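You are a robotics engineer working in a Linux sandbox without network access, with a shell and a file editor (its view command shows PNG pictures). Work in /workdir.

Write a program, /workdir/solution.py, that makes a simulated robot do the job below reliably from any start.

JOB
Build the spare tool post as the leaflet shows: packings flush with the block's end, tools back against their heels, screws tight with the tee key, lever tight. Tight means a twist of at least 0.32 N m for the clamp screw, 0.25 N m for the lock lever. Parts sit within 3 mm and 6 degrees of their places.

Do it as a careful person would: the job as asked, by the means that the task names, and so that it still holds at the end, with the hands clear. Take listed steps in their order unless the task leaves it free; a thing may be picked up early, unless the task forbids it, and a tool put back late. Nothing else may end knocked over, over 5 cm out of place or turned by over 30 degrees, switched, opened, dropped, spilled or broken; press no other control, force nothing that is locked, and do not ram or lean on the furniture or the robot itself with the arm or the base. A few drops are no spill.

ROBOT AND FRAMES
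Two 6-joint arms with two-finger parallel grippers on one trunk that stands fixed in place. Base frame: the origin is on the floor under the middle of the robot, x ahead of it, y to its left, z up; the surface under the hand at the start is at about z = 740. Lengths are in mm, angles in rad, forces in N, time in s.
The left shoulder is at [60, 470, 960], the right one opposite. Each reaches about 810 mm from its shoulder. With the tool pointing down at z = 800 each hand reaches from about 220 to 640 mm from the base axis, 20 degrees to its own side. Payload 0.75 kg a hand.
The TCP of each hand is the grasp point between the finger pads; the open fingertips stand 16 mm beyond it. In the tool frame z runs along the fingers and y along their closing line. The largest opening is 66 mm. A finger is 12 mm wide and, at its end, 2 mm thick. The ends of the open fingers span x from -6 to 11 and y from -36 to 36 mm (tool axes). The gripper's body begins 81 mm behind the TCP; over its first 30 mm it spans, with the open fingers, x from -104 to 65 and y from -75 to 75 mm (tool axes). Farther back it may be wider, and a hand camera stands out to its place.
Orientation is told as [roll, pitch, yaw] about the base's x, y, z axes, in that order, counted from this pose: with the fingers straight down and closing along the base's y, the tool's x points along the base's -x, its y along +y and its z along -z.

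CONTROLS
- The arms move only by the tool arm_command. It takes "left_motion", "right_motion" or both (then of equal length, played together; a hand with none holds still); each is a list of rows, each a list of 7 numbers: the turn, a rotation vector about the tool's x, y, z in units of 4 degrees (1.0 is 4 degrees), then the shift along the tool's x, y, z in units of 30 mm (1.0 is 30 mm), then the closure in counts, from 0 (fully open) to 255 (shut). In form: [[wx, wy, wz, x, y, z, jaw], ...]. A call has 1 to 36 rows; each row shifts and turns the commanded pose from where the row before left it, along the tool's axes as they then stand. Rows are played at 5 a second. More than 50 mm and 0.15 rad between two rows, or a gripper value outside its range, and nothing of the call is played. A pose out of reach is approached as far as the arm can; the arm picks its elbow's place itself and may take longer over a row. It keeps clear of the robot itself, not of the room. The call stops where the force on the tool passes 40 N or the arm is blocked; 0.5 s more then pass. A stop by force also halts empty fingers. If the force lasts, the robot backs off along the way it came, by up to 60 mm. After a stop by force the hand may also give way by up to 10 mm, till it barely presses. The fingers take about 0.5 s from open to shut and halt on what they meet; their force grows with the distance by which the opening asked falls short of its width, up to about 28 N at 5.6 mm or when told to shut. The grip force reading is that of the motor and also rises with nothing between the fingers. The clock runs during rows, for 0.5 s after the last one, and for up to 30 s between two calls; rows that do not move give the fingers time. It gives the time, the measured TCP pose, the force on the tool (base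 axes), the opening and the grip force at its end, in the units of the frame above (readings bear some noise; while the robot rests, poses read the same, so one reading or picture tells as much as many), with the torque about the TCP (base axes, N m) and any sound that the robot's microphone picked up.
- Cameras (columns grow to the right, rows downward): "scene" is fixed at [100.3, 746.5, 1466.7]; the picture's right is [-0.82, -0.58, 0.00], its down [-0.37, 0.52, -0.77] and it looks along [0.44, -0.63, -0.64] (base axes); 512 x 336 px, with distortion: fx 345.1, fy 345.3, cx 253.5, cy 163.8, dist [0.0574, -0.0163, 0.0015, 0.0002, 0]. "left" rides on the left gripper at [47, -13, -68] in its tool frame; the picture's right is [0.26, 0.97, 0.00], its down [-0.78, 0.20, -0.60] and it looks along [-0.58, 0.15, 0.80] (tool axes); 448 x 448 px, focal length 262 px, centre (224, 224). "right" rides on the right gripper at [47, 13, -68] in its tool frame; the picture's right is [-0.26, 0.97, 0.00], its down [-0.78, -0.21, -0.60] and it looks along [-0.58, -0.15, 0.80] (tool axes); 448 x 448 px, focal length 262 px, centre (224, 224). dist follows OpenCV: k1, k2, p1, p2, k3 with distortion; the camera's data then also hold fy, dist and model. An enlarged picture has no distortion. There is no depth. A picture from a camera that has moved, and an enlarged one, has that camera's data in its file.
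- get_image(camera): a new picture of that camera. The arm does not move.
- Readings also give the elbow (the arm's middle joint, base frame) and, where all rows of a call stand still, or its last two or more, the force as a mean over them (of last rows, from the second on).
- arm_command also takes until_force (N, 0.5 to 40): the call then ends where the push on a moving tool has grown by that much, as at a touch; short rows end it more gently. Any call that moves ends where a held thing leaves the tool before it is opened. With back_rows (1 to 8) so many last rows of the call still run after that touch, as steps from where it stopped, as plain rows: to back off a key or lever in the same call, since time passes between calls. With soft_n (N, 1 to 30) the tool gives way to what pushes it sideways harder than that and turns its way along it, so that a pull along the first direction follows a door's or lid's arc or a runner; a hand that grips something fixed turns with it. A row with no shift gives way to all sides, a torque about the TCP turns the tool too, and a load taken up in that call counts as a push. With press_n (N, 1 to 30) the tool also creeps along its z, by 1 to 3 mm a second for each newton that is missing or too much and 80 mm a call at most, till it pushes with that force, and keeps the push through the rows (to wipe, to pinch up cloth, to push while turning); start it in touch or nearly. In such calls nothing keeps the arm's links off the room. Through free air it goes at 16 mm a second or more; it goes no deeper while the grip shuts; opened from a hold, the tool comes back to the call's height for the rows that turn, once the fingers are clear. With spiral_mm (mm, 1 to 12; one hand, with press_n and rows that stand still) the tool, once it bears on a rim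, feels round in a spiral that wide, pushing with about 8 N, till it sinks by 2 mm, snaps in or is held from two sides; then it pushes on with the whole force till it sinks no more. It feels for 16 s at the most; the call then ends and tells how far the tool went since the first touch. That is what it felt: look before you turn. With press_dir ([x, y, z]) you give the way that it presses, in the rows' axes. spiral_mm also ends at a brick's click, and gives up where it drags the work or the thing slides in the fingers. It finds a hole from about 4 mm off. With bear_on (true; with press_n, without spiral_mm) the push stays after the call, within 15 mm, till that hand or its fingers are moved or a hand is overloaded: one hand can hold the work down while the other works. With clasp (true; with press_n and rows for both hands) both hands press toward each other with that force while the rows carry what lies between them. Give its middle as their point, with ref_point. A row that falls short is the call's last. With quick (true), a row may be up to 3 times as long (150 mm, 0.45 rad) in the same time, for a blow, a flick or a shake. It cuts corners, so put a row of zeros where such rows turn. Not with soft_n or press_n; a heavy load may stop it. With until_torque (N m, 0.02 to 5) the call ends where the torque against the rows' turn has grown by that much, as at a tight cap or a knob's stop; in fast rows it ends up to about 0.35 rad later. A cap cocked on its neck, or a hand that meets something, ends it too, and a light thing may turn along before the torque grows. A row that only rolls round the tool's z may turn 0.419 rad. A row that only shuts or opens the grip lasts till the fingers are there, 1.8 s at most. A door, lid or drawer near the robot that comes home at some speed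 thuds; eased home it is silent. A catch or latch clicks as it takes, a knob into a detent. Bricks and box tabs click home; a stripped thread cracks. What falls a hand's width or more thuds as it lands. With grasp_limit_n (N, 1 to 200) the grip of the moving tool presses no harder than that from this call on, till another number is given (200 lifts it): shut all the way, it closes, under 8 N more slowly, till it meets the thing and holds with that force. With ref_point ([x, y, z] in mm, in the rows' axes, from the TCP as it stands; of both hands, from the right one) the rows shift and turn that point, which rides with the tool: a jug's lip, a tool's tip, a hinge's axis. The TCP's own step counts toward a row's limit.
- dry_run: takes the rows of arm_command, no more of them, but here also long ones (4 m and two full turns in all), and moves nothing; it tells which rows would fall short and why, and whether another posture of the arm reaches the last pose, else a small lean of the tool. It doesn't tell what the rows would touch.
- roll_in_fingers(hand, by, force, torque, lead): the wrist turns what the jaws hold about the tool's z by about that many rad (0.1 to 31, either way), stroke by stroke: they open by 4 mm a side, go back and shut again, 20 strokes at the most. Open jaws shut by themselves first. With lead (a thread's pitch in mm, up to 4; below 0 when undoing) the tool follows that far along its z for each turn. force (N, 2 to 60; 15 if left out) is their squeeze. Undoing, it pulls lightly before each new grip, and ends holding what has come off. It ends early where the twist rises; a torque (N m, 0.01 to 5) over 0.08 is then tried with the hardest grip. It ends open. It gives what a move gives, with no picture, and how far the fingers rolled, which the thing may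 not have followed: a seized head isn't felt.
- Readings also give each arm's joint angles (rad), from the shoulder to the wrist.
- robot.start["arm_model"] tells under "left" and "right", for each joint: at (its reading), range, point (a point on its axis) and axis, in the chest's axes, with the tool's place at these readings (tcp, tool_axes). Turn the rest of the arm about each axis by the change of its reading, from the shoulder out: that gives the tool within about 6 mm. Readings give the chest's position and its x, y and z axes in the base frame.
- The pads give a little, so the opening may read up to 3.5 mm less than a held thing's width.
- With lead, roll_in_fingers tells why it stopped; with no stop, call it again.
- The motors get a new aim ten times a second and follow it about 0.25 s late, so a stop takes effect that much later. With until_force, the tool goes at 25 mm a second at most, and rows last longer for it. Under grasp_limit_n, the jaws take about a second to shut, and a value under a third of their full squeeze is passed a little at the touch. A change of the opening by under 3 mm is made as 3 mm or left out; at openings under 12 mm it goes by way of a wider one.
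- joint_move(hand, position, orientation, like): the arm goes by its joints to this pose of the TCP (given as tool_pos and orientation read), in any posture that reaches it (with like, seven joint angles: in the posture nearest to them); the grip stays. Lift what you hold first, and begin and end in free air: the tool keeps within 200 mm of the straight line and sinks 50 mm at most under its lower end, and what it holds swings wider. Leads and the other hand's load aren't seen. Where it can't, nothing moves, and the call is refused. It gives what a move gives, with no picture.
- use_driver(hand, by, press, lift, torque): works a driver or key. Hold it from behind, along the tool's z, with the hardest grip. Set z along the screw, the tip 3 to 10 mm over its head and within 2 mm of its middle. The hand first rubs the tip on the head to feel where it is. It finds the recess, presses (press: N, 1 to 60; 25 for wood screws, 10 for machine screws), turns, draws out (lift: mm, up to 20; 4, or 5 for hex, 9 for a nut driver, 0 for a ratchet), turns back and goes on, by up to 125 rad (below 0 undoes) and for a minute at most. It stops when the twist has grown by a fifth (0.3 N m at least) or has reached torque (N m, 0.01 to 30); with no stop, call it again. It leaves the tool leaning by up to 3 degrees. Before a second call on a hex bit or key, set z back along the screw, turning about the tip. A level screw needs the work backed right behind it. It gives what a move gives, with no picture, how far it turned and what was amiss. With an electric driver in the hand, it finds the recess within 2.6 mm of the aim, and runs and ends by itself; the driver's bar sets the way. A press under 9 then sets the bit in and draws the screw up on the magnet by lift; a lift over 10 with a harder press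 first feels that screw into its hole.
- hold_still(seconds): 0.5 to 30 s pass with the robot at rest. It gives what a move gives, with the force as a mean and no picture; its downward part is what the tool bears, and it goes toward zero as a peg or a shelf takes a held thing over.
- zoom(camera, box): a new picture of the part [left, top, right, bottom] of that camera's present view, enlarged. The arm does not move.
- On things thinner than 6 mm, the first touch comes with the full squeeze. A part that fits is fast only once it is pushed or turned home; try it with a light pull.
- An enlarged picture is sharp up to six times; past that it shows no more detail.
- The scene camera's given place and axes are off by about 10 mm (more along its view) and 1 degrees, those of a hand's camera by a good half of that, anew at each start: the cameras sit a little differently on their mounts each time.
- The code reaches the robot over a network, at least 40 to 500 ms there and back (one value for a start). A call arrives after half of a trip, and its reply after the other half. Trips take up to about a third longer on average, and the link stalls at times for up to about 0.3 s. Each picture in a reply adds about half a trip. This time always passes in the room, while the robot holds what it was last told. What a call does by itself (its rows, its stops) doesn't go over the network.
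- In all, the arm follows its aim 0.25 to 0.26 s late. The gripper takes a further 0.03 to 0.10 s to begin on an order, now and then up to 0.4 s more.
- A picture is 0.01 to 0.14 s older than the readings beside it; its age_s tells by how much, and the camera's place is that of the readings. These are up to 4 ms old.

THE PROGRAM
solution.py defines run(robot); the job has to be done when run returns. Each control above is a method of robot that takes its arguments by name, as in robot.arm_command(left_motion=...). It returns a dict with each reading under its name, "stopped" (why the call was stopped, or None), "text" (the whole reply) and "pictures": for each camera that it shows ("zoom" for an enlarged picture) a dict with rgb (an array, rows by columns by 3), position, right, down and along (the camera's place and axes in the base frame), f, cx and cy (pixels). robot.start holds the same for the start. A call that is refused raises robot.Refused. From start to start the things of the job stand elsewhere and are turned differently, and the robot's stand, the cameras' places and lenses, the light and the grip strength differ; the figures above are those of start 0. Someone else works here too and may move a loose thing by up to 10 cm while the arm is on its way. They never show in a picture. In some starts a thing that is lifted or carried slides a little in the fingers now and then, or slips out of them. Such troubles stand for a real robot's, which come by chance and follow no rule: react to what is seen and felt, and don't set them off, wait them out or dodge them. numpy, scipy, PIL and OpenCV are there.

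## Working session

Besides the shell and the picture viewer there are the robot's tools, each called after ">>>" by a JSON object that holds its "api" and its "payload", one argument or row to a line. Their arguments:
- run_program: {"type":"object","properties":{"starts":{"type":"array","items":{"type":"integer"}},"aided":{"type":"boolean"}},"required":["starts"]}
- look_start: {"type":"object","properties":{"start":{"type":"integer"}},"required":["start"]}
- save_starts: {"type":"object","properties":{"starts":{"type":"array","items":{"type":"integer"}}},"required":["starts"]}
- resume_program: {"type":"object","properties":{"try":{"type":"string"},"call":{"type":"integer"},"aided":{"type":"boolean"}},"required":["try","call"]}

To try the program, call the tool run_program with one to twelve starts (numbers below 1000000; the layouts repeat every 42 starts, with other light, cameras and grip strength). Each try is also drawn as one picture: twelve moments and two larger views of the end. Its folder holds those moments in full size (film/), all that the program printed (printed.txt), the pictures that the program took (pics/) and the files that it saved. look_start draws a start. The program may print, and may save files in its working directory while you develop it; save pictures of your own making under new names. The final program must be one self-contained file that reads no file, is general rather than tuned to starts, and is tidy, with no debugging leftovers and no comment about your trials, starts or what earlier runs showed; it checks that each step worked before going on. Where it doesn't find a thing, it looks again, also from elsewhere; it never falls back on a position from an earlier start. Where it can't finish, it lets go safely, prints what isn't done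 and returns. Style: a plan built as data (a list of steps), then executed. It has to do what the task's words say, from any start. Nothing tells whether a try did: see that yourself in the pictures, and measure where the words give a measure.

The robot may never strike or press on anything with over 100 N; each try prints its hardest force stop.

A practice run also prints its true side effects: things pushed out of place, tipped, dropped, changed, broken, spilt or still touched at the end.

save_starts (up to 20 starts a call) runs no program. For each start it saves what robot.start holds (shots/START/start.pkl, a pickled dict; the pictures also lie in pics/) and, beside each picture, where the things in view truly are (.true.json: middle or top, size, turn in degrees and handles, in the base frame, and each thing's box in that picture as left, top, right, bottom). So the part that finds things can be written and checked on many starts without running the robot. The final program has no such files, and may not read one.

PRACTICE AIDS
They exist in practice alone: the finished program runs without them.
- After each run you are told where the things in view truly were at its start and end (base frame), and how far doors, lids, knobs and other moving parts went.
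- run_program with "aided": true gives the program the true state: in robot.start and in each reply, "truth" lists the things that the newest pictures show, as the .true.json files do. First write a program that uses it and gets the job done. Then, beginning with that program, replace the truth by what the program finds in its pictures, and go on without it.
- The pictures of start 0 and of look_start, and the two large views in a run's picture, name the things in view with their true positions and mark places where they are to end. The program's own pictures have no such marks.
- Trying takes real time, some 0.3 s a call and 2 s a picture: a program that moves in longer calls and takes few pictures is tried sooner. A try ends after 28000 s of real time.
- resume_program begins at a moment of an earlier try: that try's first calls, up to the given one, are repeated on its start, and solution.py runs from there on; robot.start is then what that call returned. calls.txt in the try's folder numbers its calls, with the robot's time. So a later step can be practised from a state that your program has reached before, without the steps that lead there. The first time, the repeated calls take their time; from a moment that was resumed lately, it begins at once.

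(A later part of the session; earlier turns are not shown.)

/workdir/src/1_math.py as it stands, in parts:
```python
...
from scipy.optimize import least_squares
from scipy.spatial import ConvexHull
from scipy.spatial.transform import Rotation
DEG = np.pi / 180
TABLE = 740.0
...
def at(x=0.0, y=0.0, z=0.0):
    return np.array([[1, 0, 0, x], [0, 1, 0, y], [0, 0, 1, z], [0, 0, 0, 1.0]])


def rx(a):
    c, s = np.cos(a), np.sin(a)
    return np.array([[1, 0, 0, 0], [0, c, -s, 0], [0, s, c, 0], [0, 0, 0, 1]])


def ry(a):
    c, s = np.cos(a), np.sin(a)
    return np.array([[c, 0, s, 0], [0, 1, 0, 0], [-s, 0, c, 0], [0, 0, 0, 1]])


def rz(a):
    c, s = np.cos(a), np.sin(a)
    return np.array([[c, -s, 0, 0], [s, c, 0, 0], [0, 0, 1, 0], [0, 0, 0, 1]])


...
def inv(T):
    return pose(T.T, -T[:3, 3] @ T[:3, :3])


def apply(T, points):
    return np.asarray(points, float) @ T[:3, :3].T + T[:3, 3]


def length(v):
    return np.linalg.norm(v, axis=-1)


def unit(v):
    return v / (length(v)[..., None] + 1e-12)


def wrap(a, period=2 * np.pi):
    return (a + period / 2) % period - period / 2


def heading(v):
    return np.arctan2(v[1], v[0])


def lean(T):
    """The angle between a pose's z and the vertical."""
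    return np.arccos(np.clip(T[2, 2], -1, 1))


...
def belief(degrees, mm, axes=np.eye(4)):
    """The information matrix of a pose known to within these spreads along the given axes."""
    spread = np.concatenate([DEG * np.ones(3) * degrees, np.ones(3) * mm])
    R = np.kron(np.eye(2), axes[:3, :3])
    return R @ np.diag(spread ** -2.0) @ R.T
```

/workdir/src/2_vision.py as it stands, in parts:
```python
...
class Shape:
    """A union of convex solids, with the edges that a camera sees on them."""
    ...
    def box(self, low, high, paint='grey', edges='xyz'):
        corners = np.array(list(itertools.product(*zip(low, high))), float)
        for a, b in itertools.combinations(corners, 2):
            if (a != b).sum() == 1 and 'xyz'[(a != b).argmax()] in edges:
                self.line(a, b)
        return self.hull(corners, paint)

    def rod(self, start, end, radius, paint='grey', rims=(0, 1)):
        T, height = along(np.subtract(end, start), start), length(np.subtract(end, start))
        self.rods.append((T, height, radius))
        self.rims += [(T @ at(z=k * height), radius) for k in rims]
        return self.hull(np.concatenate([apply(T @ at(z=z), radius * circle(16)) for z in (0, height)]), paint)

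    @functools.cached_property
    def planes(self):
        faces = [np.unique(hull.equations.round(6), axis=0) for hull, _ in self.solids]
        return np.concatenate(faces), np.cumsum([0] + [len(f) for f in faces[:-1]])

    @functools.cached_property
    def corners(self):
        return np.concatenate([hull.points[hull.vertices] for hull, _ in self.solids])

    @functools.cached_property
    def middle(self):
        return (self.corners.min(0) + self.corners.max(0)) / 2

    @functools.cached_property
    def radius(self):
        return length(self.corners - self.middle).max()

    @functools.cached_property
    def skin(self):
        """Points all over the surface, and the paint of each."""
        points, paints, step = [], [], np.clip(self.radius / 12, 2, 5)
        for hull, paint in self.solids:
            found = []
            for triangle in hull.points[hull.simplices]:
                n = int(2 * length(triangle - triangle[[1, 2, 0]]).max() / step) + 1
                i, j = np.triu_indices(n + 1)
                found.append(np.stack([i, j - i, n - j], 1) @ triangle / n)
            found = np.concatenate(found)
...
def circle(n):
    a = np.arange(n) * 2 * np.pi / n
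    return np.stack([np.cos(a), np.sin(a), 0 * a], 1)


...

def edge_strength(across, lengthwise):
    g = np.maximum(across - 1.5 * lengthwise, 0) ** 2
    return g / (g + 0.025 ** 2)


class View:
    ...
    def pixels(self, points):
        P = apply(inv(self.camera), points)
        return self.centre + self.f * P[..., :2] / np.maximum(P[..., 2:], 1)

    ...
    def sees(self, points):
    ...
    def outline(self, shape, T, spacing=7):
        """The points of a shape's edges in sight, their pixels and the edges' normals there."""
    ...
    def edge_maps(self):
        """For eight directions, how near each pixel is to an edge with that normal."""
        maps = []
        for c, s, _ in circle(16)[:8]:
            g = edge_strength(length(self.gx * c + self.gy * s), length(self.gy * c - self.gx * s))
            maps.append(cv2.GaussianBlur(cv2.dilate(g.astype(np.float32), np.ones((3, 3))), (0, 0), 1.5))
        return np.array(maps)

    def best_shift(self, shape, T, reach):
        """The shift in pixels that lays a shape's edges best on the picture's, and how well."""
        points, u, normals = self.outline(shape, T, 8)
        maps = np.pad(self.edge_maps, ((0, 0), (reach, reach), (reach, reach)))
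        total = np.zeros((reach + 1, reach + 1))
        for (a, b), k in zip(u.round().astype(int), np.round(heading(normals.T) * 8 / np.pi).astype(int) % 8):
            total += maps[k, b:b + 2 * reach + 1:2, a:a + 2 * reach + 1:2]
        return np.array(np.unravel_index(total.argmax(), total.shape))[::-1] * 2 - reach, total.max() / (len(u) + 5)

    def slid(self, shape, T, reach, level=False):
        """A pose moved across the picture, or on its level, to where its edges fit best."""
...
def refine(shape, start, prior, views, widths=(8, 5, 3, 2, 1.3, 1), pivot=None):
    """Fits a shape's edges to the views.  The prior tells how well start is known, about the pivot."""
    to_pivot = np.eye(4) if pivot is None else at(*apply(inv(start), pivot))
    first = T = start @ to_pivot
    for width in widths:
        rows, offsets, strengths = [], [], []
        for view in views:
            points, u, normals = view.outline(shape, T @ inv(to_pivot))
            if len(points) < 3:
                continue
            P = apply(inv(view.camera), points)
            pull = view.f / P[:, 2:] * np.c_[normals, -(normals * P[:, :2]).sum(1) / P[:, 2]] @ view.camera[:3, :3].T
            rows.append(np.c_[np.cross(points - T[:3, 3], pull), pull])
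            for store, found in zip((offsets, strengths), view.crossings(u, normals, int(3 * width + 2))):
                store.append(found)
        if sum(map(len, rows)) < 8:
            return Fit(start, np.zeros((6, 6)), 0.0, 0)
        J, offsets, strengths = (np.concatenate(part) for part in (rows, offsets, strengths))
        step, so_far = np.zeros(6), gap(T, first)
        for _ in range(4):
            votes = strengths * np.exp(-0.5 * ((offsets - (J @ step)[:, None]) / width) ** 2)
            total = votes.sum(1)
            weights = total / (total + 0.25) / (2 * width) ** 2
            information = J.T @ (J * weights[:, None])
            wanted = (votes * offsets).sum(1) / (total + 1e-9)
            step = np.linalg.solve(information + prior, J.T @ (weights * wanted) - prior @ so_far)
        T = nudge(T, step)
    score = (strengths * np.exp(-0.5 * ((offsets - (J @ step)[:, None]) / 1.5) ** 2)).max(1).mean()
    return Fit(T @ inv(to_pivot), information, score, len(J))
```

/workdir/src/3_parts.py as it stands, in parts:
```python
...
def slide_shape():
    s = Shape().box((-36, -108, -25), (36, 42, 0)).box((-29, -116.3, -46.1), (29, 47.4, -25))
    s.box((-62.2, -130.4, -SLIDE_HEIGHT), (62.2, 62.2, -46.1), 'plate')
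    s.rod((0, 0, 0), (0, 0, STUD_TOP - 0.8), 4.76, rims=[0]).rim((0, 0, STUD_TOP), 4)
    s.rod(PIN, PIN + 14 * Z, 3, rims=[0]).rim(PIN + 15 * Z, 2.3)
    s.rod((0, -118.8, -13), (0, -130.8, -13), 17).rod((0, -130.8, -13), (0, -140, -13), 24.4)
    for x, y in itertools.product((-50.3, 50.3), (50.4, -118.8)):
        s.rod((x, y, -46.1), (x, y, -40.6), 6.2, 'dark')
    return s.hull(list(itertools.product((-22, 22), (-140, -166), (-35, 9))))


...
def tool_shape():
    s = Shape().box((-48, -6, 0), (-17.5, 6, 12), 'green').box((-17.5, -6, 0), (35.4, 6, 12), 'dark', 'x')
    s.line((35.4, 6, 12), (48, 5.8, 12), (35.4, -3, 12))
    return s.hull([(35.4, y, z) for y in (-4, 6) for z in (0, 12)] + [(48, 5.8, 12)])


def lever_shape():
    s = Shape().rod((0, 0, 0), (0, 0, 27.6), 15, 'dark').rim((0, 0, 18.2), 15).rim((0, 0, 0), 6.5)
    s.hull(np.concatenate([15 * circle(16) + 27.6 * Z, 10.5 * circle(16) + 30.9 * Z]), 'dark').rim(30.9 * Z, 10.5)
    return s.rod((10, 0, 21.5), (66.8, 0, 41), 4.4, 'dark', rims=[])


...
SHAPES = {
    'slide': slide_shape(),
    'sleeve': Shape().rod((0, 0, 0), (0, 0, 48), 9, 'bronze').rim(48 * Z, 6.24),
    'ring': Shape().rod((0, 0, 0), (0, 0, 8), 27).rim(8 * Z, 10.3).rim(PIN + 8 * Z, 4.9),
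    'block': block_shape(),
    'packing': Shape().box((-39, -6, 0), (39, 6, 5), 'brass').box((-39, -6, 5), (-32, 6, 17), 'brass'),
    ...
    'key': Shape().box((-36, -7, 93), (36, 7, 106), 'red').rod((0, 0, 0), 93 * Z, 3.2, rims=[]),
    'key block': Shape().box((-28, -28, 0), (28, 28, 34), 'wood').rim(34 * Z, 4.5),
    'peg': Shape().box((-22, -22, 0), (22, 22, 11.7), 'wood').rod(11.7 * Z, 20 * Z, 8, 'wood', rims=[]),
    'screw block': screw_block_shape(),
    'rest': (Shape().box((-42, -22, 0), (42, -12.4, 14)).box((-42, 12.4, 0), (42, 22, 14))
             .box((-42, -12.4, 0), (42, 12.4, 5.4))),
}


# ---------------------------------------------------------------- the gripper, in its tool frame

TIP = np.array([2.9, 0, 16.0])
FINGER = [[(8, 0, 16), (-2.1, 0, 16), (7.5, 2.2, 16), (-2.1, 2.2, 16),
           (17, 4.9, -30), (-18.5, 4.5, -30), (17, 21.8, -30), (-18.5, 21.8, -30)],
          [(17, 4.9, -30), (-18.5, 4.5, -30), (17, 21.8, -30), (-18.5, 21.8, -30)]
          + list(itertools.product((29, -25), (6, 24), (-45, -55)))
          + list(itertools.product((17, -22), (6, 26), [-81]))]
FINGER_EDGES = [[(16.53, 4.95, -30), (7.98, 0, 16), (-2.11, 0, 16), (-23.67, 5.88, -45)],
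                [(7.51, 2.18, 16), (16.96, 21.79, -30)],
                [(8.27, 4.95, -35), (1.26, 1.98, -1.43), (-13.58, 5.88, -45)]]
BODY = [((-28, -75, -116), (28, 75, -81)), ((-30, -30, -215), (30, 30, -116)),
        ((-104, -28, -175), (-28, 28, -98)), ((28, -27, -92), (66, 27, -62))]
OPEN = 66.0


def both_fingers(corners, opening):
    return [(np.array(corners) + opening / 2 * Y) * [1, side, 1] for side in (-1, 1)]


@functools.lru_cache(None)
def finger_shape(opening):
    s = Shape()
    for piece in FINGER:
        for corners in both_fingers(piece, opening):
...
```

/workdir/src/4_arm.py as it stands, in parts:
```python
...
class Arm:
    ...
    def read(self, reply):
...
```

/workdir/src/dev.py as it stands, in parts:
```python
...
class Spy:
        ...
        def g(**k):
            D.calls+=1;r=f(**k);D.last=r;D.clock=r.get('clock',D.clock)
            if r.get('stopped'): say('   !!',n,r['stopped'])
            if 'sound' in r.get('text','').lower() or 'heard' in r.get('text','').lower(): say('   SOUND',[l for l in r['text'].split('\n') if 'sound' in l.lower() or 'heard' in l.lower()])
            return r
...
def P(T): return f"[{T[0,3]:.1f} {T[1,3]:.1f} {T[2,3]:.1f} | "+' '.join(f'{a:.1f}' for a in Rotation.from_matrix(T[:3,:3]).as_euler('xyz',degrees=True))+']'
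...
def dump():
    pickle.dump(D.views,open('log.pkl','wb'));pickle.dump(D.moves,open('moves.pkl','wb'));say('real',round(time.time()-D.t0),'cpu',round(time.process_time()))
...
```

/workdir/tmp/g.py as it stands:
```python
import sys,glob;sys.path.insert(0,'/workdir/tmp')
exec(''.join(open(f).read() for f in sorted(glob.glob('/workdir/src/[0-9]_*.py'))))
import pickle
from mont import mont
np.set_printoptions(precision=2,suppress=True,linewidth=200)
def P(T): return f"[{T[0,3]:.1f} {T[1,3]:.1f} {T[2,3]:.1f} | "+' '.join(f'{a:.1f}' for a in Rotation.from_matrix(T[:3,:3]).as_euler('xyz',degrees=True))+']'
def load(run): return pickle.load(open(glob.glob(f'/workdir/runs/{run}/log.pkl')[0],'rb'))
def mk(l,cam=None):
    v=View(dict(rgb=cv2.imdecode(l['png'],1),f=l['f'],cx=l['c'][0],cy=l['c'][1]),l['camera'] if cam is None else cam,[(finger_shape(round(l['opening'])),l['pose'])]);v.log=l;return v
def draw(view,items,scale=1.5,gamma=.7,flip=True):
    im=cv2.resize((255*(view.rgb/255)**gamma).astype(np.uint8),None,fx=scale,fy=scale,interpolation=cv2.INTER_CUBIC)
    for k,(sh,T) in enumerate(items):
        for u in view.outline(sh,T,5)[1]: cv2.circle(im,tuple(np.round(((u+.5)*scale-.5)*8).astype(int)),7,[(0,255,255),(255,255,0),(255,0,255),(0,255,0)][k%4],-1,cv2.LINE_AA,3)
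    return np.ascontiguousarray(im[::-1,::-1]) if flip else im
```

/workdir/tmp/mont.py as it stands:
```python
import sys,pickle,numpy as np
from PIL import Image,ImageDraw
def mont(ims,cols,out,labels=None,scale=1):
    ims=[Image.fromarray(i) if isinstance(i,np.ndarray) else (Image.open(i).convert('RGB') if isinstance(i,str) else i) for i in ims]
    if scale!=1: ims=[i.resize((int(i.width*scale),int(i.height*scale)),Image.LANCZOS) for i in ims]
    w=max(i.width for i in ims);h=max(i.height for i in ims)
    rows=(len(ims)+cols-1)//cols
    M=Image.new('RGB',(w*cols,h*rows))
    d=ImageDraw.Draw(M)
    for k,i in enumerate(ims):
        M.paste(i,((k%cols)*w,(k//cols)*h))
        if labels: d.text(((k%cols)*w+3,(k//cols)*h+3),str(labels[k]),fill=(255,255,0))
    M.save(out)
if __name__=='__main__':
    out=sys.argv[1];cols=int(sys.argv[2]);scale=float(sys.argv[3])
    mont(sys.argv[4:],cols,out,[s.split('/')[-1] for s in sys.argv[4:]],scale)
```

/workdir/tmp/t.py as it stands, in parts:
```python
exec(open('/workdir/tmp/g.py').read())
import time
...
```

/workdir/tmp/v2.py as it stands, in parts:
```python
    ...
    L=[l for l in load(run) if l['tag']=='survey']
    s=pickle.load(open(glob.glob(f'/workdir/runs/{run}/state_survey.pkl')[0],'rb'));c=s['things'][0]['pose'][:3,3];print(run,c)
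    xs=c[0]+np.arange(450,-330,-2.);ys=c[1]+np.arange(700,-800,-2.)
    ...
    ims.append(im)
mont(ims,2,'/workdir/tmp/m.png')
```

```bash
cd /workdir; for d in runs/017_*; do echo $d; grep -v '\[-\?[ 0-9.-]*\] \[' $d/log.txt | cut -c1-150|tail -n +3; done
```

```text
runs/017_start0
  25    60s left [558.5 36.8 793.6 | 0.0 0.0 0.6] 9
  44   111s right [554.7 31.6 793.5 | 0.0 0.0 0.3] 18
  44   111s resid [0.09 0.15 0.06 0.21 0.22 0.62]
  74   165s == kept survey
  74   165s real 118 cpu 11
runs/017_start1
  25    53s left [502.2 -27.9 793.6 | 0.0 0.0 -0.4] 9
  44    98s right [506.2 -23.6 793.6 | 0.0 0.0 -0.1] 18
  44    98s resid [0.1  0.23 0.12 0.23 0.53 0.8 ]
  74   143s == kept survey
  74   143s real 117 cpu 12
runs/017_start10
  25    54s left [463.1 41.1 793.6 | 0.0 0.0 0.9] 9
  44   100s right [460.4 37.9 793.5 | 0.0 0.0 0.8] 18
  44   100s resid [0.12 0.21 0.09 0.15 0.22 0.5 ]
  74   148s == kept survey
  74   148s real 120 cpu 12
runs/017_start11
  25    53s left [419.8 39.5 793.7 | 0.0 0.0 1.1] 9
  44    99s right [408.3 29.5 793.6 | 0.0 0.0 -0.3] 18
  44    99s resid [0.13 0.13 0.07 0.16 0.22 0.46]
  74   146s == kept survey
  74   146s real 124 cpu 12
runs/017_start2
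  25    59s left [467.1 87.5 793.6 | 0.0 0.0 0.8] 9
  44   108s right [461.7 82.0 793.5 | 0.0 0.0 -0.2] 18
  44   108s resid [0.12 0.19 0.09 0.28 0.39 0.56]
  74   161s == kept survey
  74   161s real 122 cpu 12
runs/017_start3
  25    59s left [511.2 126.2 793.6 | 0.0 0.0 -0.3] 9
  38    92s right [513.3 129.4 793.5 | 0.0 0.0 -0.1] 15
  38    92s resid [0.18 0.19 0.08 0.34 0.47 0.4 ]
  68   146s == kept survey
  68   146s real 107 cpu 8
runs/017_start4
  25    53s left [506.7 130.4 793.6 | 0.0 0.0 -0.0] 9
  40    88s right [506.6 130.5 793.6 | 0.0 0.0 -0.1] 16
  40    88s resid [0.19 0.31 0.13 0.2  0.6  0.58]
  70   135s == kept survey
  70   135s real 108 cpu 10
runs/017_start5
  25    54s left [502.0 -26.5 793.6 | 0.0 0.0 -0.7] 9
  44    98s right [512.3 -17.2 793.6 | 0.0 0.0 0.5] 18
  44    98s resid [0.07 0.17 0.08 0.14 0.2  0.4 ]
  74   144s == kept survey
  74   144s real 114 cpu 11
runs/017_start6
  25    55s left [460.0 30.7 793.6 | 0.0 0.0 -0.1] 9
  44   101s right [460.5 31.5 793.7 | 0.0 0.0 -0.2] 18
  44   101s resid [0.11 0.17 0.07 0.19 0.21 0.35]
  74   150s == kept survey
  74   150s real 116 cpu 10
runs/017_start7
  21    45s left [516.5 -61.6 793.6 | 0.0 0.0 0.8] 7
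  40    90s right [504.7 -71.4 793.6 | 0.0 0.0 -0.5] 16
  40    90s resid [0.11 0.22 0.08 0.26 0.32 0.51]
  70   138s == kept survey
  70   138s real 107 cpu 10
runs/017_start8
  25    53s left [454.4 77.7 793.5 | 0.0 0.0 -0.3] 9
  44    99s right [455.7 79.5 793.6 | 0.0 0.0 -0.4] 18
  44    99s resid [0.14 0.21 0.1  0.17 0.56 0.7 ]
  74   147s == kept survey
  74   147s real 120 cpu 12
runs/017_start9
  23    46s left [509.1 -69.0 793.6 | 0.0 0.0 0.2] 8
  42    92s right [511.1 -67.0 793.6 | 0.0 0.0 0.3] 17
  42    92s resid [0.1  0.13 0.07 0.2  0.23 0.41]
  72   138s == kept survey
  72   138s real 111 cpu 11
```

```bash
cd /workdir && cat > tmp/col.py <<'E'
exec(open('/workdir/tmp/g.py').read())
import collections
NAME={'bronze pivot sleeve':'sleeve','seating ring':'ring','slotted tool block':'block','heeled packing':'packing','green lathe tool':'tool','tall post collar':'collar','brass thrust washer':'washer','clamp screw':'screw','lock lever':'lever','screw block':'screw block','washer peg':'peg','packing rest':'rest','red tee key':'key','key block':'key block','tool post leaflet':'leaflet'}
def truths(run):
    out={}
    for l in load(run):
        for t in l['truth'] or []:
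            if not any(k[0]==t['name'] and length(np.subtract(k[1],t['centre']))<4 for k in out): out[(t['name'],tuple(t['centre']))]=t
    return [dict(t,kind=NAME[t['name']]) for t in out.values()]
if __name__=='__main__' and sys.argv[0].endswith('col.py'):
  S=collections.defaultdict(list);rng=np.random.default_rng(0)
  for n in range(12):
    run=f'017_start{n}';Tr=truths(run)
    if n<3: print([(t['kind'],t['size'],t['centre'],t['yaw']) for t in Tr if t['kind'] in('leaflet','key','key block','rest')],len(Tr))
    stud=pickle.load(open(f'runs/{run}/state_survey.pkl','rb'))['things'][0]['pose']
    for l in load(run):
        if l['tag']!='survey': continue
        v=mk(l);im=cv2.GaussianBlur(v.rgb.astype(np.float32),(0,0),1)
        def add(k,p):
            p=np.atleast_2d(p);p=p[v.sees(p)&(unit(v.camera[:3,3]-p)[:,2]>.6)];u=v.pixels(p).round().astype(int);S[k]+=[np.r_[c,n] for c in im[u[:,1],u[:,0]]]
        p=stud[:3,3]+rng.uniform([-220,-550,-53.6],[60,550,-53.6],(150,3));p=p[(length(p[:,None,:2]-np.array([t['centre'][:2] for t in Tr])).min(1)>75)&(length(p[:,:2]-stud[:2,3])>190)];add('table',p)
        for t in Tr:
            T=at(*t['centre'])@rz(t['yaw']*DEG);k=t['kind']
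            if k=='sleeve': add(k,apply(T,[(0,0,z) for z in(-12,-6,0)]))
            if k=='ring': add('grey',apply(T,19*circle(5)+4*Z))
            if k=='block': add('grey',apply(T,17*circle(4)+21*Z))
            if k=='collar': add('grey',apply(T,[(0,0,-6)]))
            if k=='rest': add('rest',apply(T,[(x,0,0) for x in(-20,0,20)]))
            if k=='packing' and t['tilt']==0: add('brass',apply(T,[(0,y,-3) for y in(-20,0,20)]))
            if k=='washer': add('brass',apply(T,10*circle(3)+2*Z))
            if k=='tool': add('tool',apply(T,[(0,y,3) for y in(-30,0,30)]))
            if k=='screw': add('screw',T[:3,3])
            if k=='lever' and t['tilt']: add('lever',apply(T,[(0,y,5) for y in(-25,25)]))
            if k=='screw block': add('wood',apply(T,[(x,10,11) for x in(-44,0,44)]))
            if k=='key': add('red',apply(T,[(x,0,50) for x in(-20,0,20)]))
  pickle.dump(dict(S),open('tmp/col.pkl','wb'))
  cols=dict(table=(255,150,150),sleeve=(200,90,0),grey=(120,120,120),rest=(0,170,170),brass=(220,200,0),tool=(0,170,0),screw=(0,0,0),lever=(0,0,255),wood=(170,0,170),red=(255,0,0))
  im=np.full((700,1600,3),255,np.uint8)
  for k,a in S.items():
    a=np.array(a);L=np.log(a[:,:3]+6);u=L[:,0]-L[:,1];w=L[:,1]-L[:,2];b=L.mean(1);print(k,len(a),np.percentile(u,[5,50,95]),np.percentile(w,[5,50,95]),np.percentile(b,[5,50,95]))
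    for x,y,z in zip(u,w,b): cv2.circle(im,(int(300+330*x),int(520-400*y)),1,cols[k],-1);cv2.circle(im,(int(1100+330*x),int(1100-190*z)),1,cols[k],-1)
  for i,k in enumerate(cols): cv2.putText(im,k,(5,20+20*i),0,.6,cols[k],2)
  cv2.imwrite('tmp/m.png',im[:,:,::-1])
E
python tmp/col.py
```

```text
[('rest', [84.0, 44.0, 14.0], [450.0, 360.0, 747.0], -90.0), ('key', [72.0, 14.0, 106.0], [690.0, -361.0, 799.0], -66.0), ('key block', [64.0, 64.0, 34.0], [690.0, -361.0, 757.0], -66.0)] 19
[('rest', [84.0, 44.0, 14.0], [400.0, 310.0, 747.0], -90.0), ('key', [72.0, 14.0, 106.0], [520.0, -400.0, 799.0], -89.0), ('key block', [64.0, 64.0, 34.0], [520.0, -400.0, 757.0], -89.0), ('leaflet', [420.0, 193.0, 265.0], [793.0, -92.0, 873.0], -88.0)] 20
[('rest', [84.0, 44.0, 14.0], [303.0, 427.0, 747.0], -59.0), ('key', [72.0, 14.0, 106.0], [635.0, -302.0, 799.0], -97.0), ('key block', [64.0, 64.0, 34.0], [635.0, -302.0, 757.0], -97.0), ('leaflet', [420.0, 193.0, 265.0], [780.0, 48.0, 873.0], -100.0)] 20
table 1269 [0.29 0.47 0.57] [0.09 0.15 0.21] [3.93 4.48 5.02]
sleeve 115 [0.33 0.63 0.88] [0.39 0.58 0.88] [3.14 4.03 4.83]
grey 394 [0.   0.07 0.21] [0.01 0.06 0.12] [4.25 4.98 5.51]
brass 271 [0.   0.26 0.36] [0.01 0.7  0.85] [4.31 4.86 5.55]
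tool 252 [-0.6   0.05  0.12] [0.   0.06 0.55] [4.1  4.65 5.19]
screw 123 [0.05 0.19 0.47] [-0.02  0.07  0.17] [2.59 3.61 4.36]
lever 80 [0.36 0.48 0.6 ] [0.1  0.18 0.25] [3.07 4.07 4.43]
rest 84 [0.12 0.17 0.22] [0.11 0.17 0.6 ] [4.14 4.73 5.11]
wood 72 [0.19 0.31 0.36] [0.39 0.48 0.55] [4.52 4.82 5.07]
red 74 [0.7  1.   1.13] [0.1  0.15 0.21] [4.25 4.45 4.7 ]
```

View /workdir/tmp/m.png

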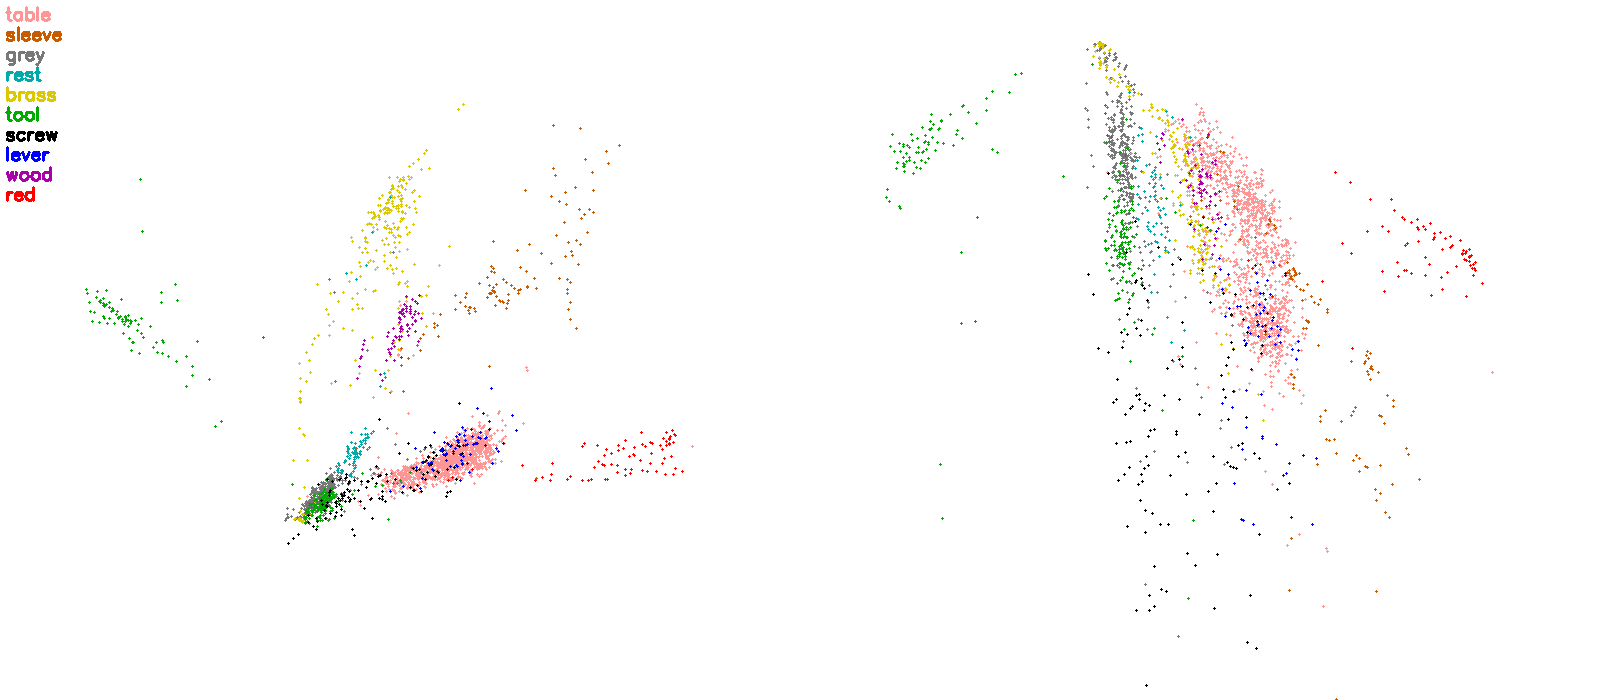

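```bash
cd /workdir && python - <<'E'
p='src/3_parts.py';s=open(p).read()
s=s.replace(", 'dark', 'x')",", edges='x')").replace(", 'dark', rims",", rims").replace(", 'dark')",")").replace(", 'plate')",")")
s=s.replace("box((-28, -28, 0), (28, 28, 34), 'wood')","box((-32, -32, 0), (32, 32, 34), 'wood')")
s=s.replace("""             .box((-42, -12.4, 0), (42, 12.4, 5.4))),
}
""","""             .box((-42, -12.4, 0), (42, 12.4, 5.4))),
    'leaflet': (Shape().box((-96, -210, 0), (96, 210, 3))
                .hull([(x + d, y, z) for x, z in ((-96, 0), (-10, 265)) for y in (-210, 210) for d in (0, 8)])),
}


def resting(kind, turn, raised=0.0):
    \"\"\"A way to lie on the table, with the shape's middle over the origin.\"\"\"
    corners = apply(turn, SHAPES[kind].corners)
    return at(*-apply(turn, SHAPES[kind].middle)[:2], raised - corners[:, 2].min()) @ turn


UPRIGHT, QUARTER = np.eye(4), np.pi / 2
LIES = {kind: [resting(kind, *way) for way in ways] for kind, ways in {
    'leaflet': [[UPRIGHT]], 'screw block': [[UPRIGHT]], 'key block': [[UPRIGHT]], 'peg': [[UPRIGHT]],
    'rest': [[UPRIGHT]], 'ring': [[UPRIGHT]],
    'block': [[UPRIGHT]],
    'key': [[UPRIGHT, 6], [rx(QUARTER + 2 * DEG)]],
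    'lever': [[UPRIGHT], [ry(9 * DEG) @ rx(QUARTER)], [ry(9 * DEG) @ rx(-QUARTER)]],
    'tool': [[UPRIGHT]],
    'packing': [[UPRIGHT], [rx(QUARTER)], [rx(-QUARTER)], [UPRIGHT, 9], [ry(0.3)], [ry(-0.3)]],
    'sleeve': [[UPRIGHT], [ry(QUARTER)]],
    'collar': [[UPRIGHT], [ry(QUARTER)]],
    'washer': [[UPRIGHT], [UPRIGHT, 20]],
    'screw': [[ry(83 * DEG)], [UPRIGHT, 6]],
}.items()}
COUNTS = {'packing': 2, 'tool': 2, 'screw': 4}
""")
open(p,'w').write(s)
p='src/2_vision.py';s=open(p).read()
s=s.replace("'grey'","'steel'")
s=s.replace('''def edge_strength(''','''PAINTS = {'table': [(0.33, 0.11), (0.52, 0.17)], 'steel': [(0.06, 0.05), (0.15, 0.16)],
          'brass': [(0.26, 0.7), (0.08, 0.45)], 'wood': [(0.31, 0.46)], 'bronze': [(0.6, 0.52), (0.8, 0.75)],
          'green': [(-0.5, 0.45)], 'red': [(0.92, 0.15)]}


def edge_strength(''')
s=s.replace('''    def best_shift(''','''    @functools.cached_property
    def paints(self):
        """How much each pixel looks like each paint, by the logarithms of red / green and green / blue."""
        tint = -np.diff(np.log(cv2.GaussianBlur(self.rgb.astype(np.float32), (0, 0), 1.0) + 4), axis=2)
        misfit = np.stack([np.min([((tint - np.float32(t)) ** 2).sum(2) for t in tints], 0) for tints in PAINTS.values()], 2)
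        likeness = np.exp((misfit.min(2, keepdims=True) - misfit) / 0.015)
        return likeness / likeness.sum(2, keepdims=True)

    @functools.cached_property
    def clear(self):
        """The pixels that no blocker covers."""
        mask = np.pad(np.ones((len(self.rgb) - 2,) * 2, np.uint8), 1)
        for shape, T in self.blockers:
            for hull, _ in shape.solids:
                corners = apply(T, hull.points)
                if ((corners - self.camera[:3, 3]) @ self.camera[:3, 2]).max() > 15:
                    cv2.fillConvexPoly(mask, cv2.convexHull(self.pixels(corners).astype(np.int32)), 0)
        return cv2.erode(mask, np.ones((5, 5)))

    def best_shift(''')
s=s.replace('''        maps = np.pad(self.edge_maps, ((0, 0), (reach, reach), (reach, reach)))
        total = np.zeros((reach + 1, reach + 1))
        for (a, b), k in zip(u.round().astype(int), np.round(heading(normals.T) * 8 / np.pi).astype(int) % 8):
            total += maps[k, b:b + 2 * reach + 1:2, a:a + 2 * reach + 1:2]
''','''        total, reach = 0, int(min(reach, MARGIN))
        for (a, b), k in zip(u.round().astype(int) + MARGIN, np.round(heading(normals.T) * 8 / np.pi).astype(int) % 8):
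            total = total + self.edge_maps[k, b - reach:b + reach + 1:2, a - reach:a + reach + 1:2]
        if len(u) == 0:
            return np.zeros(2), 0.0
''').replace("        return np.array(maps)\n","        return np.pad(maps, ((0, 0), (MARGIN, MARGIN), (MARGIN, MARGIN)))\n").replace("PAINTS = {","MARGIN = 60\nPAINTS = {")
open(p,'w').write(s)
E
cat > src/4_find.py <<'E'


# ---------------------------------------------------------------- finding loose things

LAYERS = np.array([3, 9, 15, 22, 30, 42, 100])
CELL = 2.0


class Chart:
    """The paints that some views show on level grids over a part of the table."""

    def __init__(self, views, low, high):
        self.views, self.low = views, np.asarray(low, float)
        axes = [np.arange(a, b, CELL) for a, b in zip(low, high)]
        self.places = np.stack(np.meshgrid(*axes, [TABLE], indexing='ij'), -1)[:, :, 0]
        sums = np.zeros((len(LAYERS), *self.places.shape[:2], len(PAINTS)), np.float32)
        for view, (layer, height) in itertools.product(views, zip(sums, LAYERS)):
            rays = self.places + height * Z - view.camera[:3, 3]
            u = np.clip(view.pixels(self.places + height * Z).round(), 0, len(view.rgb) - 1).astype(int)
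            seen = (view.clear[u[..., 1], u[..., 0]] > 0) & (rays @ view.camera[:3, 2] > 15)
            layer[seen] += view.paints[u[seen][:, 1], u[seen][:, 0]] * unit(rays[seen])[:, 2:] ** 4
        self.seen = sums.sum(3) > 0
        self.paints = sums / (sums.sum(3, keepdims=True) + 1e-9)
        self.looks = self.seen[..., None] * (1 - self.paints[..., :1] + self.paints) / 2

    def cells(self, points):
        index = np.round((points[..., :2] - self.low) / CELL).astype(int)
        return tuple(np.clip(index[..., k], 0, self.places.shape[k] - 1) for k in (0, 1))

    def guesses(self, kind, lie, count):
        """The poses at which a kind of thing, lying so, matches the paints best; each with its score."""
        points, layers, paints, weights = stencil(kind, lie)
        size = int(SHAPES[kind].radius / CELL) | 1
        likely = cv2.blur(self.paints[np.bincount(layers).argmax(), ..., np.bincount(paints).argmax()], (size, size))
        stride = 1 + size // 10
        seeds = self.places[::stride, ::stride][likely[::stride, ::stride] > 0.12]
        yaws = np.arange(1 if is_round(kind) and lean(LIES[kind][lie]) < 0.1 else 30) * 12 * DEG
        scores = np.array([self.looks[(layers, *self.cells(seeds[:, None] + apply(rz(yaw), points)), paints)] @ weights
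                           for yaw in yaws])
        found = []
        while len(found) < count and scores.max(initial=0) > 0.15:
            turn, seed = np.unravel_index(scores.argmax(), scores.shape)
            found.append((scores[turn, seed], at(*seeds[seed]) @ rz(yaws[turn]) @ LIES[kind][lie]))
            scores[np.ix_(abs(wrap(yaws - yaws[turn])) < 20 * DEG, length(seeds - seeds[seed]) < 0.7 * size * CELL)] = 0
        return found

    def candidates(self, kind):
        """Fits of a kind of thing with their scores for paint and edges, the best first."""
        shape, count = SHAPES[kind], 8 + 4 * COUNTS.get(kind, 1)
        guesses = [g for lie in range(len(LIES[kind])) for g in self.guesses(kind, lie, count)]
        found = []
        for score, T in sorted(guesses, key=lambda g: -g[0])[:2 * count]:
            middle = apply(T, shape.middle)
            views = [v for v in self.views if v.sees(middle[None])[0]]
            views = sorted(views, key=lambda v: -v.sees(apply(T, shape.corners)).mean() ** 2
                           * v.f / length(middle - v.camera[:3, 3]) ** 2)[:2]
            fits = [fit_lying(kind, T, view) for view in views]
            if fits:
                found.append((score + np.mean([f.score for f in fits]), fits[0].pose))
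        return sorted(found, key=lambda f: -f[0])


def is_round(kind):
    return kind in ('sleeve', 'collar', 'washer', 'screw')


@functools.lru_cache(None)
def stencil(kind, lie):
    """Points on top of a lying thing, which count for it, and points just round it, which count against it."""
    points, paints = SHAPES[kind].skin
    points = apply(LIES[kind][lie], points)
    layers = abs(points[:, 2:] - LAYERS).argmin(1)
    order = [k for k in np.argsort(-points[:, 2]) if abs(points[k, 2] - LAYERS[layers[k]]) < 7]
    top = np.array(order)[np.unique(np.round(points[order, :2] / 4), axis=0, return_index=True)[1]]
    tree, rng = KDTree(points[top, :2]), np.random.default_rng(0)
    around = points[rng.choice(top, 4000), :2] + rng.uniform(-8, 8, (4000, 2))
    distance, nearest = tree.query(around)
    inside, outside = rng.permutation(top)[:60], np.flatnonzero(distance > 4)[:60]
    like = np.concatenate([inside, top[nearest[outside]]])
    return (np.c_[np.concatenate([points[inside, :2], around[outside]]), 0 * like], layers[like],
            np.array([list(PAINTS).index(p) for p in paints[like]]),
            np.concatenate([np.full(len(inside), 1 / len(inside)), np.full(len(outside), -1 / len(outside))]))


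def fit_lying(kind, T, view, reach=5.0):
    """Fits a thing that lies about at T.  Only a packing may lean on something."""
    shape = SHAPES[kind]
    middle = apply(T, shape.middle)
    T = view.slid(shape, T, max(4, reach * view.f / length(middle - view.camera[:3, 3])), level=True)
    prior = belief((6, 6, 8), (4, 4, 3)) if kind == 'packing' else belief((1, 1, 8), (4, 4, 1.5))
    return refine(shape, T, prior, [view], widths=(5, 3, 2, 1.3, 1), pivot=apply(T, shape.middle))
E
git mv 2>/dev/null; mv src/5_cell.py src/6_cell.py; mv src/4_arm.py src/5_arm.py; sed -i 's/from scipy.spatial import ConvexHull/from scipy.spatial import ConvexHull, KDTree/' src/1_math.py
cat > tmp/det.py <<'E'
exec(open('/workdir/tmp/col.py').read().split("if __name__")[0])
import time
for n in map(int,sys.argv[1:]):
    run=f'017_start{n}';Tr=truths(run);t0=time.time()
    stud=pickle.load(open(f'runs/{run}/state_survey.pkl','rb'))['things'][0]['pose']
    V=[mk(l) for l in load(run) if l['tag']=='survey']
    for v in V: v.blockers.append((SHAPES['slide'],stud))
    ch=Chart(V,stud[:2,3]+[-260,-620],stud[:2,3]+[400,620]);t1=time.time();print('start',n,'chart',round(t1-t0,1))
    for kind in LIES:
        t=time.time();C=ch.candidates(kind);out=[];seen=[]
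        for sc,T in C:
            m=apply(T,SHAPES[kind].middle)
            if any(length(m-x)<SHAPES[kind].radius*.7 for x in seen): continue
            seen.append(m);d=min([length(m-t_['centre']) for t_ in Tr if t_['kind']==kind],default=-1);out.append(f'{sc:.2f}:{d:.0f}')
        print(f'  {kind:12s} {time.time()-t:.1f}s',' '.join(out[:COUNTS.get(kind,1)]),'|',' '.join(out[COUNTS.get(kind,1):][:3]))
E
python tmp/det.py 0 2
```

```text
start 0 chart 4.5
  leaflet      1.3s 1.11:-1 | 0.61:-1 0.47:-1
  screw block  0.5s 1.38:4 | 0.81:266 0.73:68 0.70:67
  key block    0.4s 0.96:274 | 0.87:240
  peg          0.7s 1.42:6 | 1.18:236 1.05:314
  rest         1.7s 1.62:5 | 0.84:139 0.70:269
  ring         2.3s 1.58:5 | 
  block        1.4s 1.62:5 | 0.67:165
  key          0.4s 1.16:5 | 0.43:96
  lever        4.1s 1.02:3 | 0.88:771 0.82:697 0.76:638
  tool         1.1s 1.56:5 1.54:6 | 1.15:222 1.06:140 0.99:113
  packing      1.4s 1.68:5 1.57:6 | 0.83:30 0.67:32
  sleeve       0.6s 1.33:5 | 0.87:21 0.86:397 0.73:23
  collar       7.7s 1.49:4 | 0.91:138 0.78:633 0.74:668
  washer       0.3s 1.12:6 | 0.74:621 0.70:580 0.68:570
  screw        6.0s 1.19:5 1.15:4 1.11:168 1.10:9 | 1.03:558 1.02:430 1.01:6
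start 2 chart 4.4
  leaflet      0.8s 1.18:54 | 0.53:163
  screw block  0.8s 1.32:2 | 0.75:458 0.73:66 0.70:66
  key block    0.6s 0.91:323 | 0.76:278 0.65:307
  peg          1.0s 1.44:4 | 1.13:74 0.99:196
  rest         1.1s 1.27:2 | 0.66:175
  ring         1.7s 1.55:3 | 
  block        1.2s 1.39:2 | 
  key          0.5s 1.21:3 | 0.65:44 0.59:255 0.53:114
  lever        3.3s 0.98:2 | 0.82:622 0.81:468 0.78:55
  tool         0.9s 1.59:2 1.53:2 | 0.96:274 0.91:193 0.88:313
  packing      0.9s 1.46:2 1.19:10 | 0.75:29 0.61:39
  sleeve       0.6s 1.31:2 | 0.88:54 0.86:410 0.83:248
  collar       6.6s 1.43:2 | 1.08:307 0.67:528 0.65:429
  washer       0.4s 1.19:3 | 0.77:429 0.71:25 0.67:9
  screw        5.8s 1.04:647 0.95:251 0.94:20 0.93:421 | 0.90:2 0.89:643 0.88:381
```

```bash
cd /workdir && cat > tmp/v3.py <<'E'
exec(open('/workdir/tmp/col.py').read().split("if __name__")[0])
ims=[]
def crop(v,c,r,items,size=300):
    u=v.pixels(c);h=r*v.f/length(c-v.camera[:3,3]);s=size/(2*h)
    M=np.array([[s,0,size/2-s*u[0]],[0,s,size/2-s*u[1]]]);im=cv2.warpAffine((255*(v.rgb/255)**.7).astype(np.uint8),M,(size,size),flags=cv2.INTER_CUBIC)
    for k,(sh,T) in enumerate(items):
        for p in v.outline(sh,T,2)[1]: cv2.circle(im,tuple(np.round((M@[*p,1])*8).astype(int)),6,[(0,255,255),(255,255,0),(255,0,255)][k%3],-1,cv2.LINE_AA,3)
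    return np.ascontiguousarray(im[::-1,::-1])
if __name__=='__main__' and len(sys.argv)==1:
  for n in (0,2,5):
    run=f'017_start{n}';Tr=truths(run);V=[mk(l) for l in load(run) if l['tag']=='survey']
    for kind,r in (('key block',75),('peg',40),('screw',25),('lever',55),('leaflet',330)):
        t=next((t for t in Tr if t['kind']==kind),None)
        if t is None: continue
        c=np.array(t['centre']);v=max([v for v in V if v.sees(c[None])[0]],key=lambda v:v.sees(c+r*.5*circle(12)).mean()**3/length(c-v.camera[:3,3]))
        T=at(*c[:2],740)@rz(t['yaw']*DEG+(np.pi/2 if kind=='leaflet' else 0))
        ims.append(crop(v,c,r,[(SHAPES[kind],T)] if kind in('key block','peg','leaflet') else []))
  mont(ims,5,'tmp/m.png')
E
python tmp/v3.py
```

```text
(no output)
```

View /workdir/tmp/m.png

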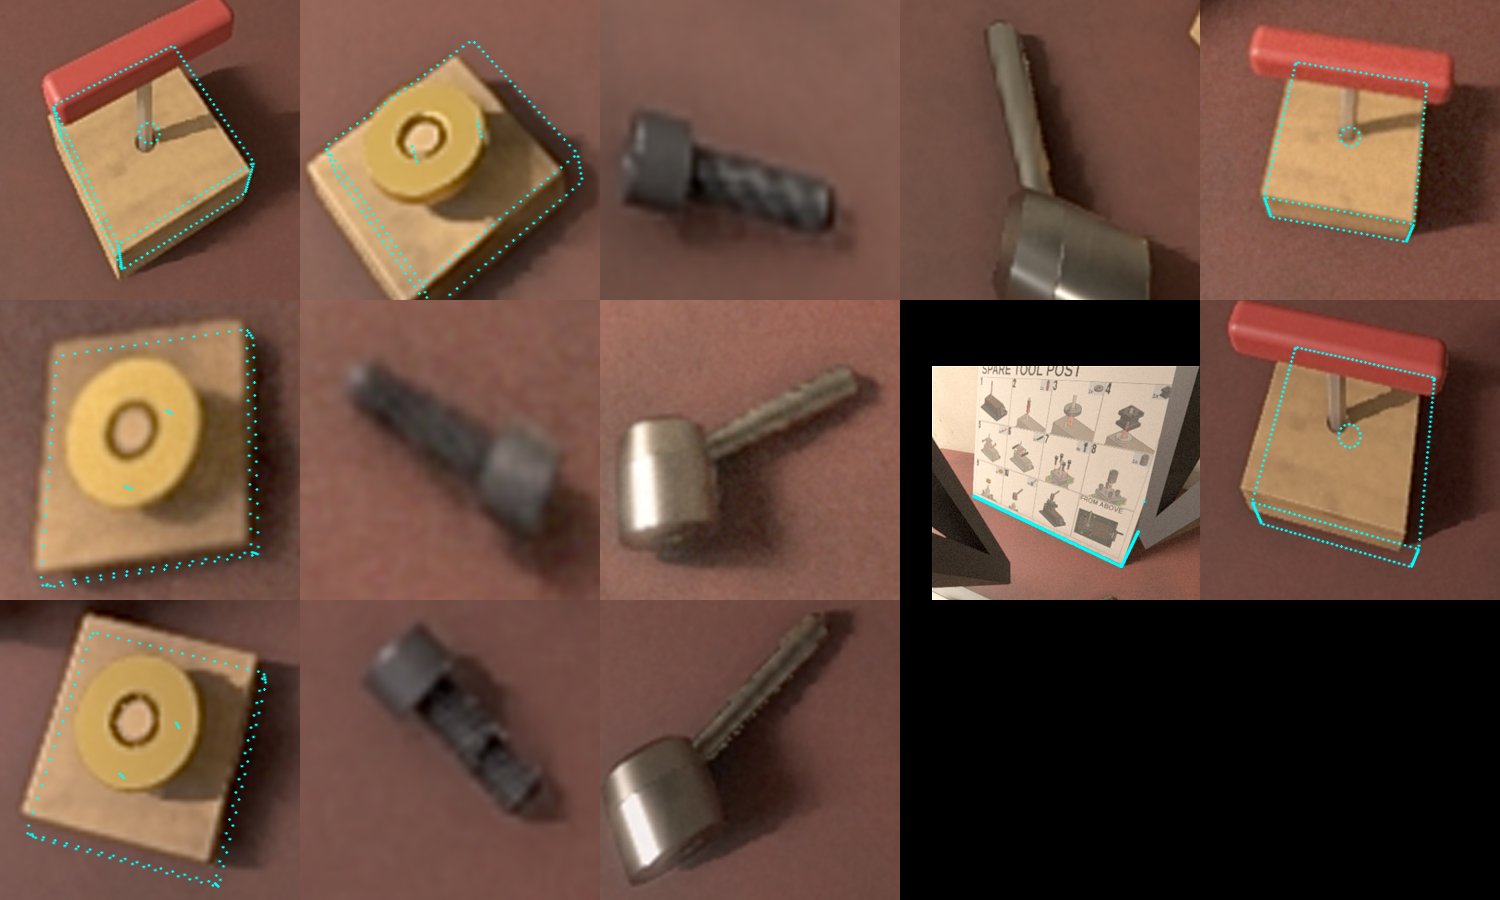

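```bash
cd /workdir && python - <<'E'
p='src/4_find.py';s=open(p).read()
a=s.index("        for view, (layer, height) in");b=s.index("    def cells(")
s=s[:a]+'''        for view in views:
            K = np.array([[view.f, 0, view.centre[0]], [0, view.f, view.centre[1]], [0, 0, 1]])
            rays = np.dstack([*np.indices(view.clear.shape)[::-1], view.clear * 0 + 1]) @ np.linalg.inv(K).T
            steep = np.maximum(-unit(rays) @ view.camera[2, :3], 0)
            weighted = np.float32(view.paints * (view.clear * steep ** 4)[..., None])
            for layer, height in zip(sums, LAYERS):
                grid = np.array([[0, CELL, low[0]], [CELL, 0, low[1]], [0, 0, TABLE + height], [0, 0, 1]])
                layer += cv2.warpPerspective(weighted, K @ inv(view.camera)[:3] @ grid, layer.shape[1::-1],
                                             flags=cv2.WARP_INVERSE_MAP | cv2.INTER_NEAREST)
        self.paints = sums / (sums.sum(4 - 1, keepdims=True) + 1e-6)
        self.looks = (self.paints.sum(3, keepdims=True) - self.paints[..., :1] + self.paints) / 2
        self.open = cv2.blur(self.paints[0, ..., 0], (61, 61)) > 0.25

    def strike(self, shape, T):
        """Takes a thing that is accounted for out of the search."""
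        mask = np.ones(self.open.shape, np.uint8)
        for hull, _ in shape.solids:
            cv2.fillConvexPoly(mask, cv2.convexHull(np.int32((apply(T, hull.points)[:, 1::-1] - self.low[::-1]) / CELL)), 0)
        self.open &= cv2.erode(mask, np.ones((3, 3))) > 0

'''.replace('4 - 1','3')+s[b:]
s=s.replace("seeds = self.places[::stride, ::stride][likely[::stride, ::stride] > 0.12]","seeds = self.places[::stride, ::stride][(self.open & (likely > 0.12))[::stride, ::stride]]")
s=s.replace("        for score, T in sorted(guesses, key=lambda g: -g[0])[:2 * count]:\n","        for score, T in sorted(guesses, key=lambda g: -g[0])[:2 * count]:\n")
open(p,'w').write(s)
E
cat > tmp/det2.py <<'E'
exec(open('/workdir/tmp/col.py').read().split("if __name__")[0])
import time
n=2;run=f'017_start{n}';Tr=truths(run);t0=time.time()
stud=pickle.load(open(f'runs/{run}/state_survey.pkl','rb'))['things'][0]['pose']
V=[mk(l) for l in load(run) if l['tag']=='survey']
for v in V: v.blockers.append((SHAPES['slide'],stud))
ch=Chart(V,stud[:2,3]+[-260,-620],stud[:2,3]+[400,620]);print(time.time()-t0)
for k in('key block','leaflet','screw'):
    print(k,[(t['centre'],t['yaw']) for t in Tr if t['kind']==k])
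    for s,T in ch.guesses(k,0,10): print('  ',round(s,2),P(T))
C=np.array([(90,30,30),(200,200,220),(255,255,0),(255,0,255),(255,120,0),(0,255,0),(255,0,0)])
mont([np.uint8(ch.paints[l]@C)[::-1,::-1].copy() for l in (0,1,4,6)],2,'tmp/m.png',scale=1.4)
E
python tmp/det2.py
```

```text
1.8002417087554932
key block [([635.0, -302.0, 757.0], -97.0)]
   0.57 [351.7 -178.0 740.0 | 0.0 0.0 -12.0]
   0.55 [345.7 -178.0 740.0 | 0.0 0.0 12.0]
   0.54 [345.7 -178.0 740.0 | 0.0 0.0 -156.0]
   0.54 [345.7 -286.0 740.0 | 0.0 0.0 12.0]
   0.54 [345.7 -178.0 740.0 | 0.0 0.0 180.0]
   0.51 [351.7 -172.0 740.0 | 0.0 0.0 -48.0]
   0.51 [345.7 -286.0 740.0 | 0.0 0.0 132.0]
   0.51 [351.7 -280.0 740.0 | 0.0 0.0 -168.0]
   0.49 [345.7 -286.0 740.0 | 0.0 0.0 168.0]
   0.48 [345.7 -214.0 740.0 | 0.0 0.0 12.0]
leaflet [([780.0, 48.0, 873.0], -100.0)]
   0.35 [705.7 -6.0 740.0 | 0.0 0.0 -36.0]
   0.31 [733.7 162.0 740.0 | 0.0 0.0 -60.0]
   0.29 [845.7 246.0 740.0 | 0.0 0.0 -96.0]
   0.28 [845.7 246.0 740.0 | 0.0 0.0 -120.0]
   0.28 [733.7 -174.0 740.0 | 0.0 0.0 -12.0]
   0.27 [201.7 -174.0 740.0 | 0.0 0.0 144.0]
   0.27 [677.7 -62.0 740.0 | 0.0 0.0 -60.0]
   0.26 [789.7 694.0 740.0 | 0.0 0.0 60.0]
   0.25 [201.7 134.0 740.0 | 0.0 0.0 144.0]
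   0.25 [201.7 -230.0 740.0 | 0.0 0.0 84.0]
screw [([312.0, -7.0, 745.0], 110.0), ([433.0, -240.0, 745.0], -59.0), ([288.0, -202.0, 745.0], 133.0), ([269.0, -139.0, 745.0], 43.0)]
   0.61 [482.3 319.1 743.9 | 0.0 83.0 60.0]
   0.59 [490.2 461.2 743.9 | 0.0 83.0 84.0]
   0.56 [484.2 313.2 743.9 | 0.0 83.0 84.0]
   0.55 [503.8 340.8 743.9 | -0.0 83.0 -144.0]
   0.54 [494.3 451.9 743.9 | 0.0 83.0 108.0]
   0.54 [496.3 488.2 743.9 | 0.0 83.0 -108.0]
   0.53 [499.8 343.0 743.9 | 0.0 83.0 48.0]
   0.52 [523.8 362.8 743.9 | -0.0 83.0 -144.0]
   0.52 [479.7 327.3 743.9 | -0.0 83.0 36.0]
   0.52 [419.3 268.0 743.9 | 0.0 83.0 156.0]
```

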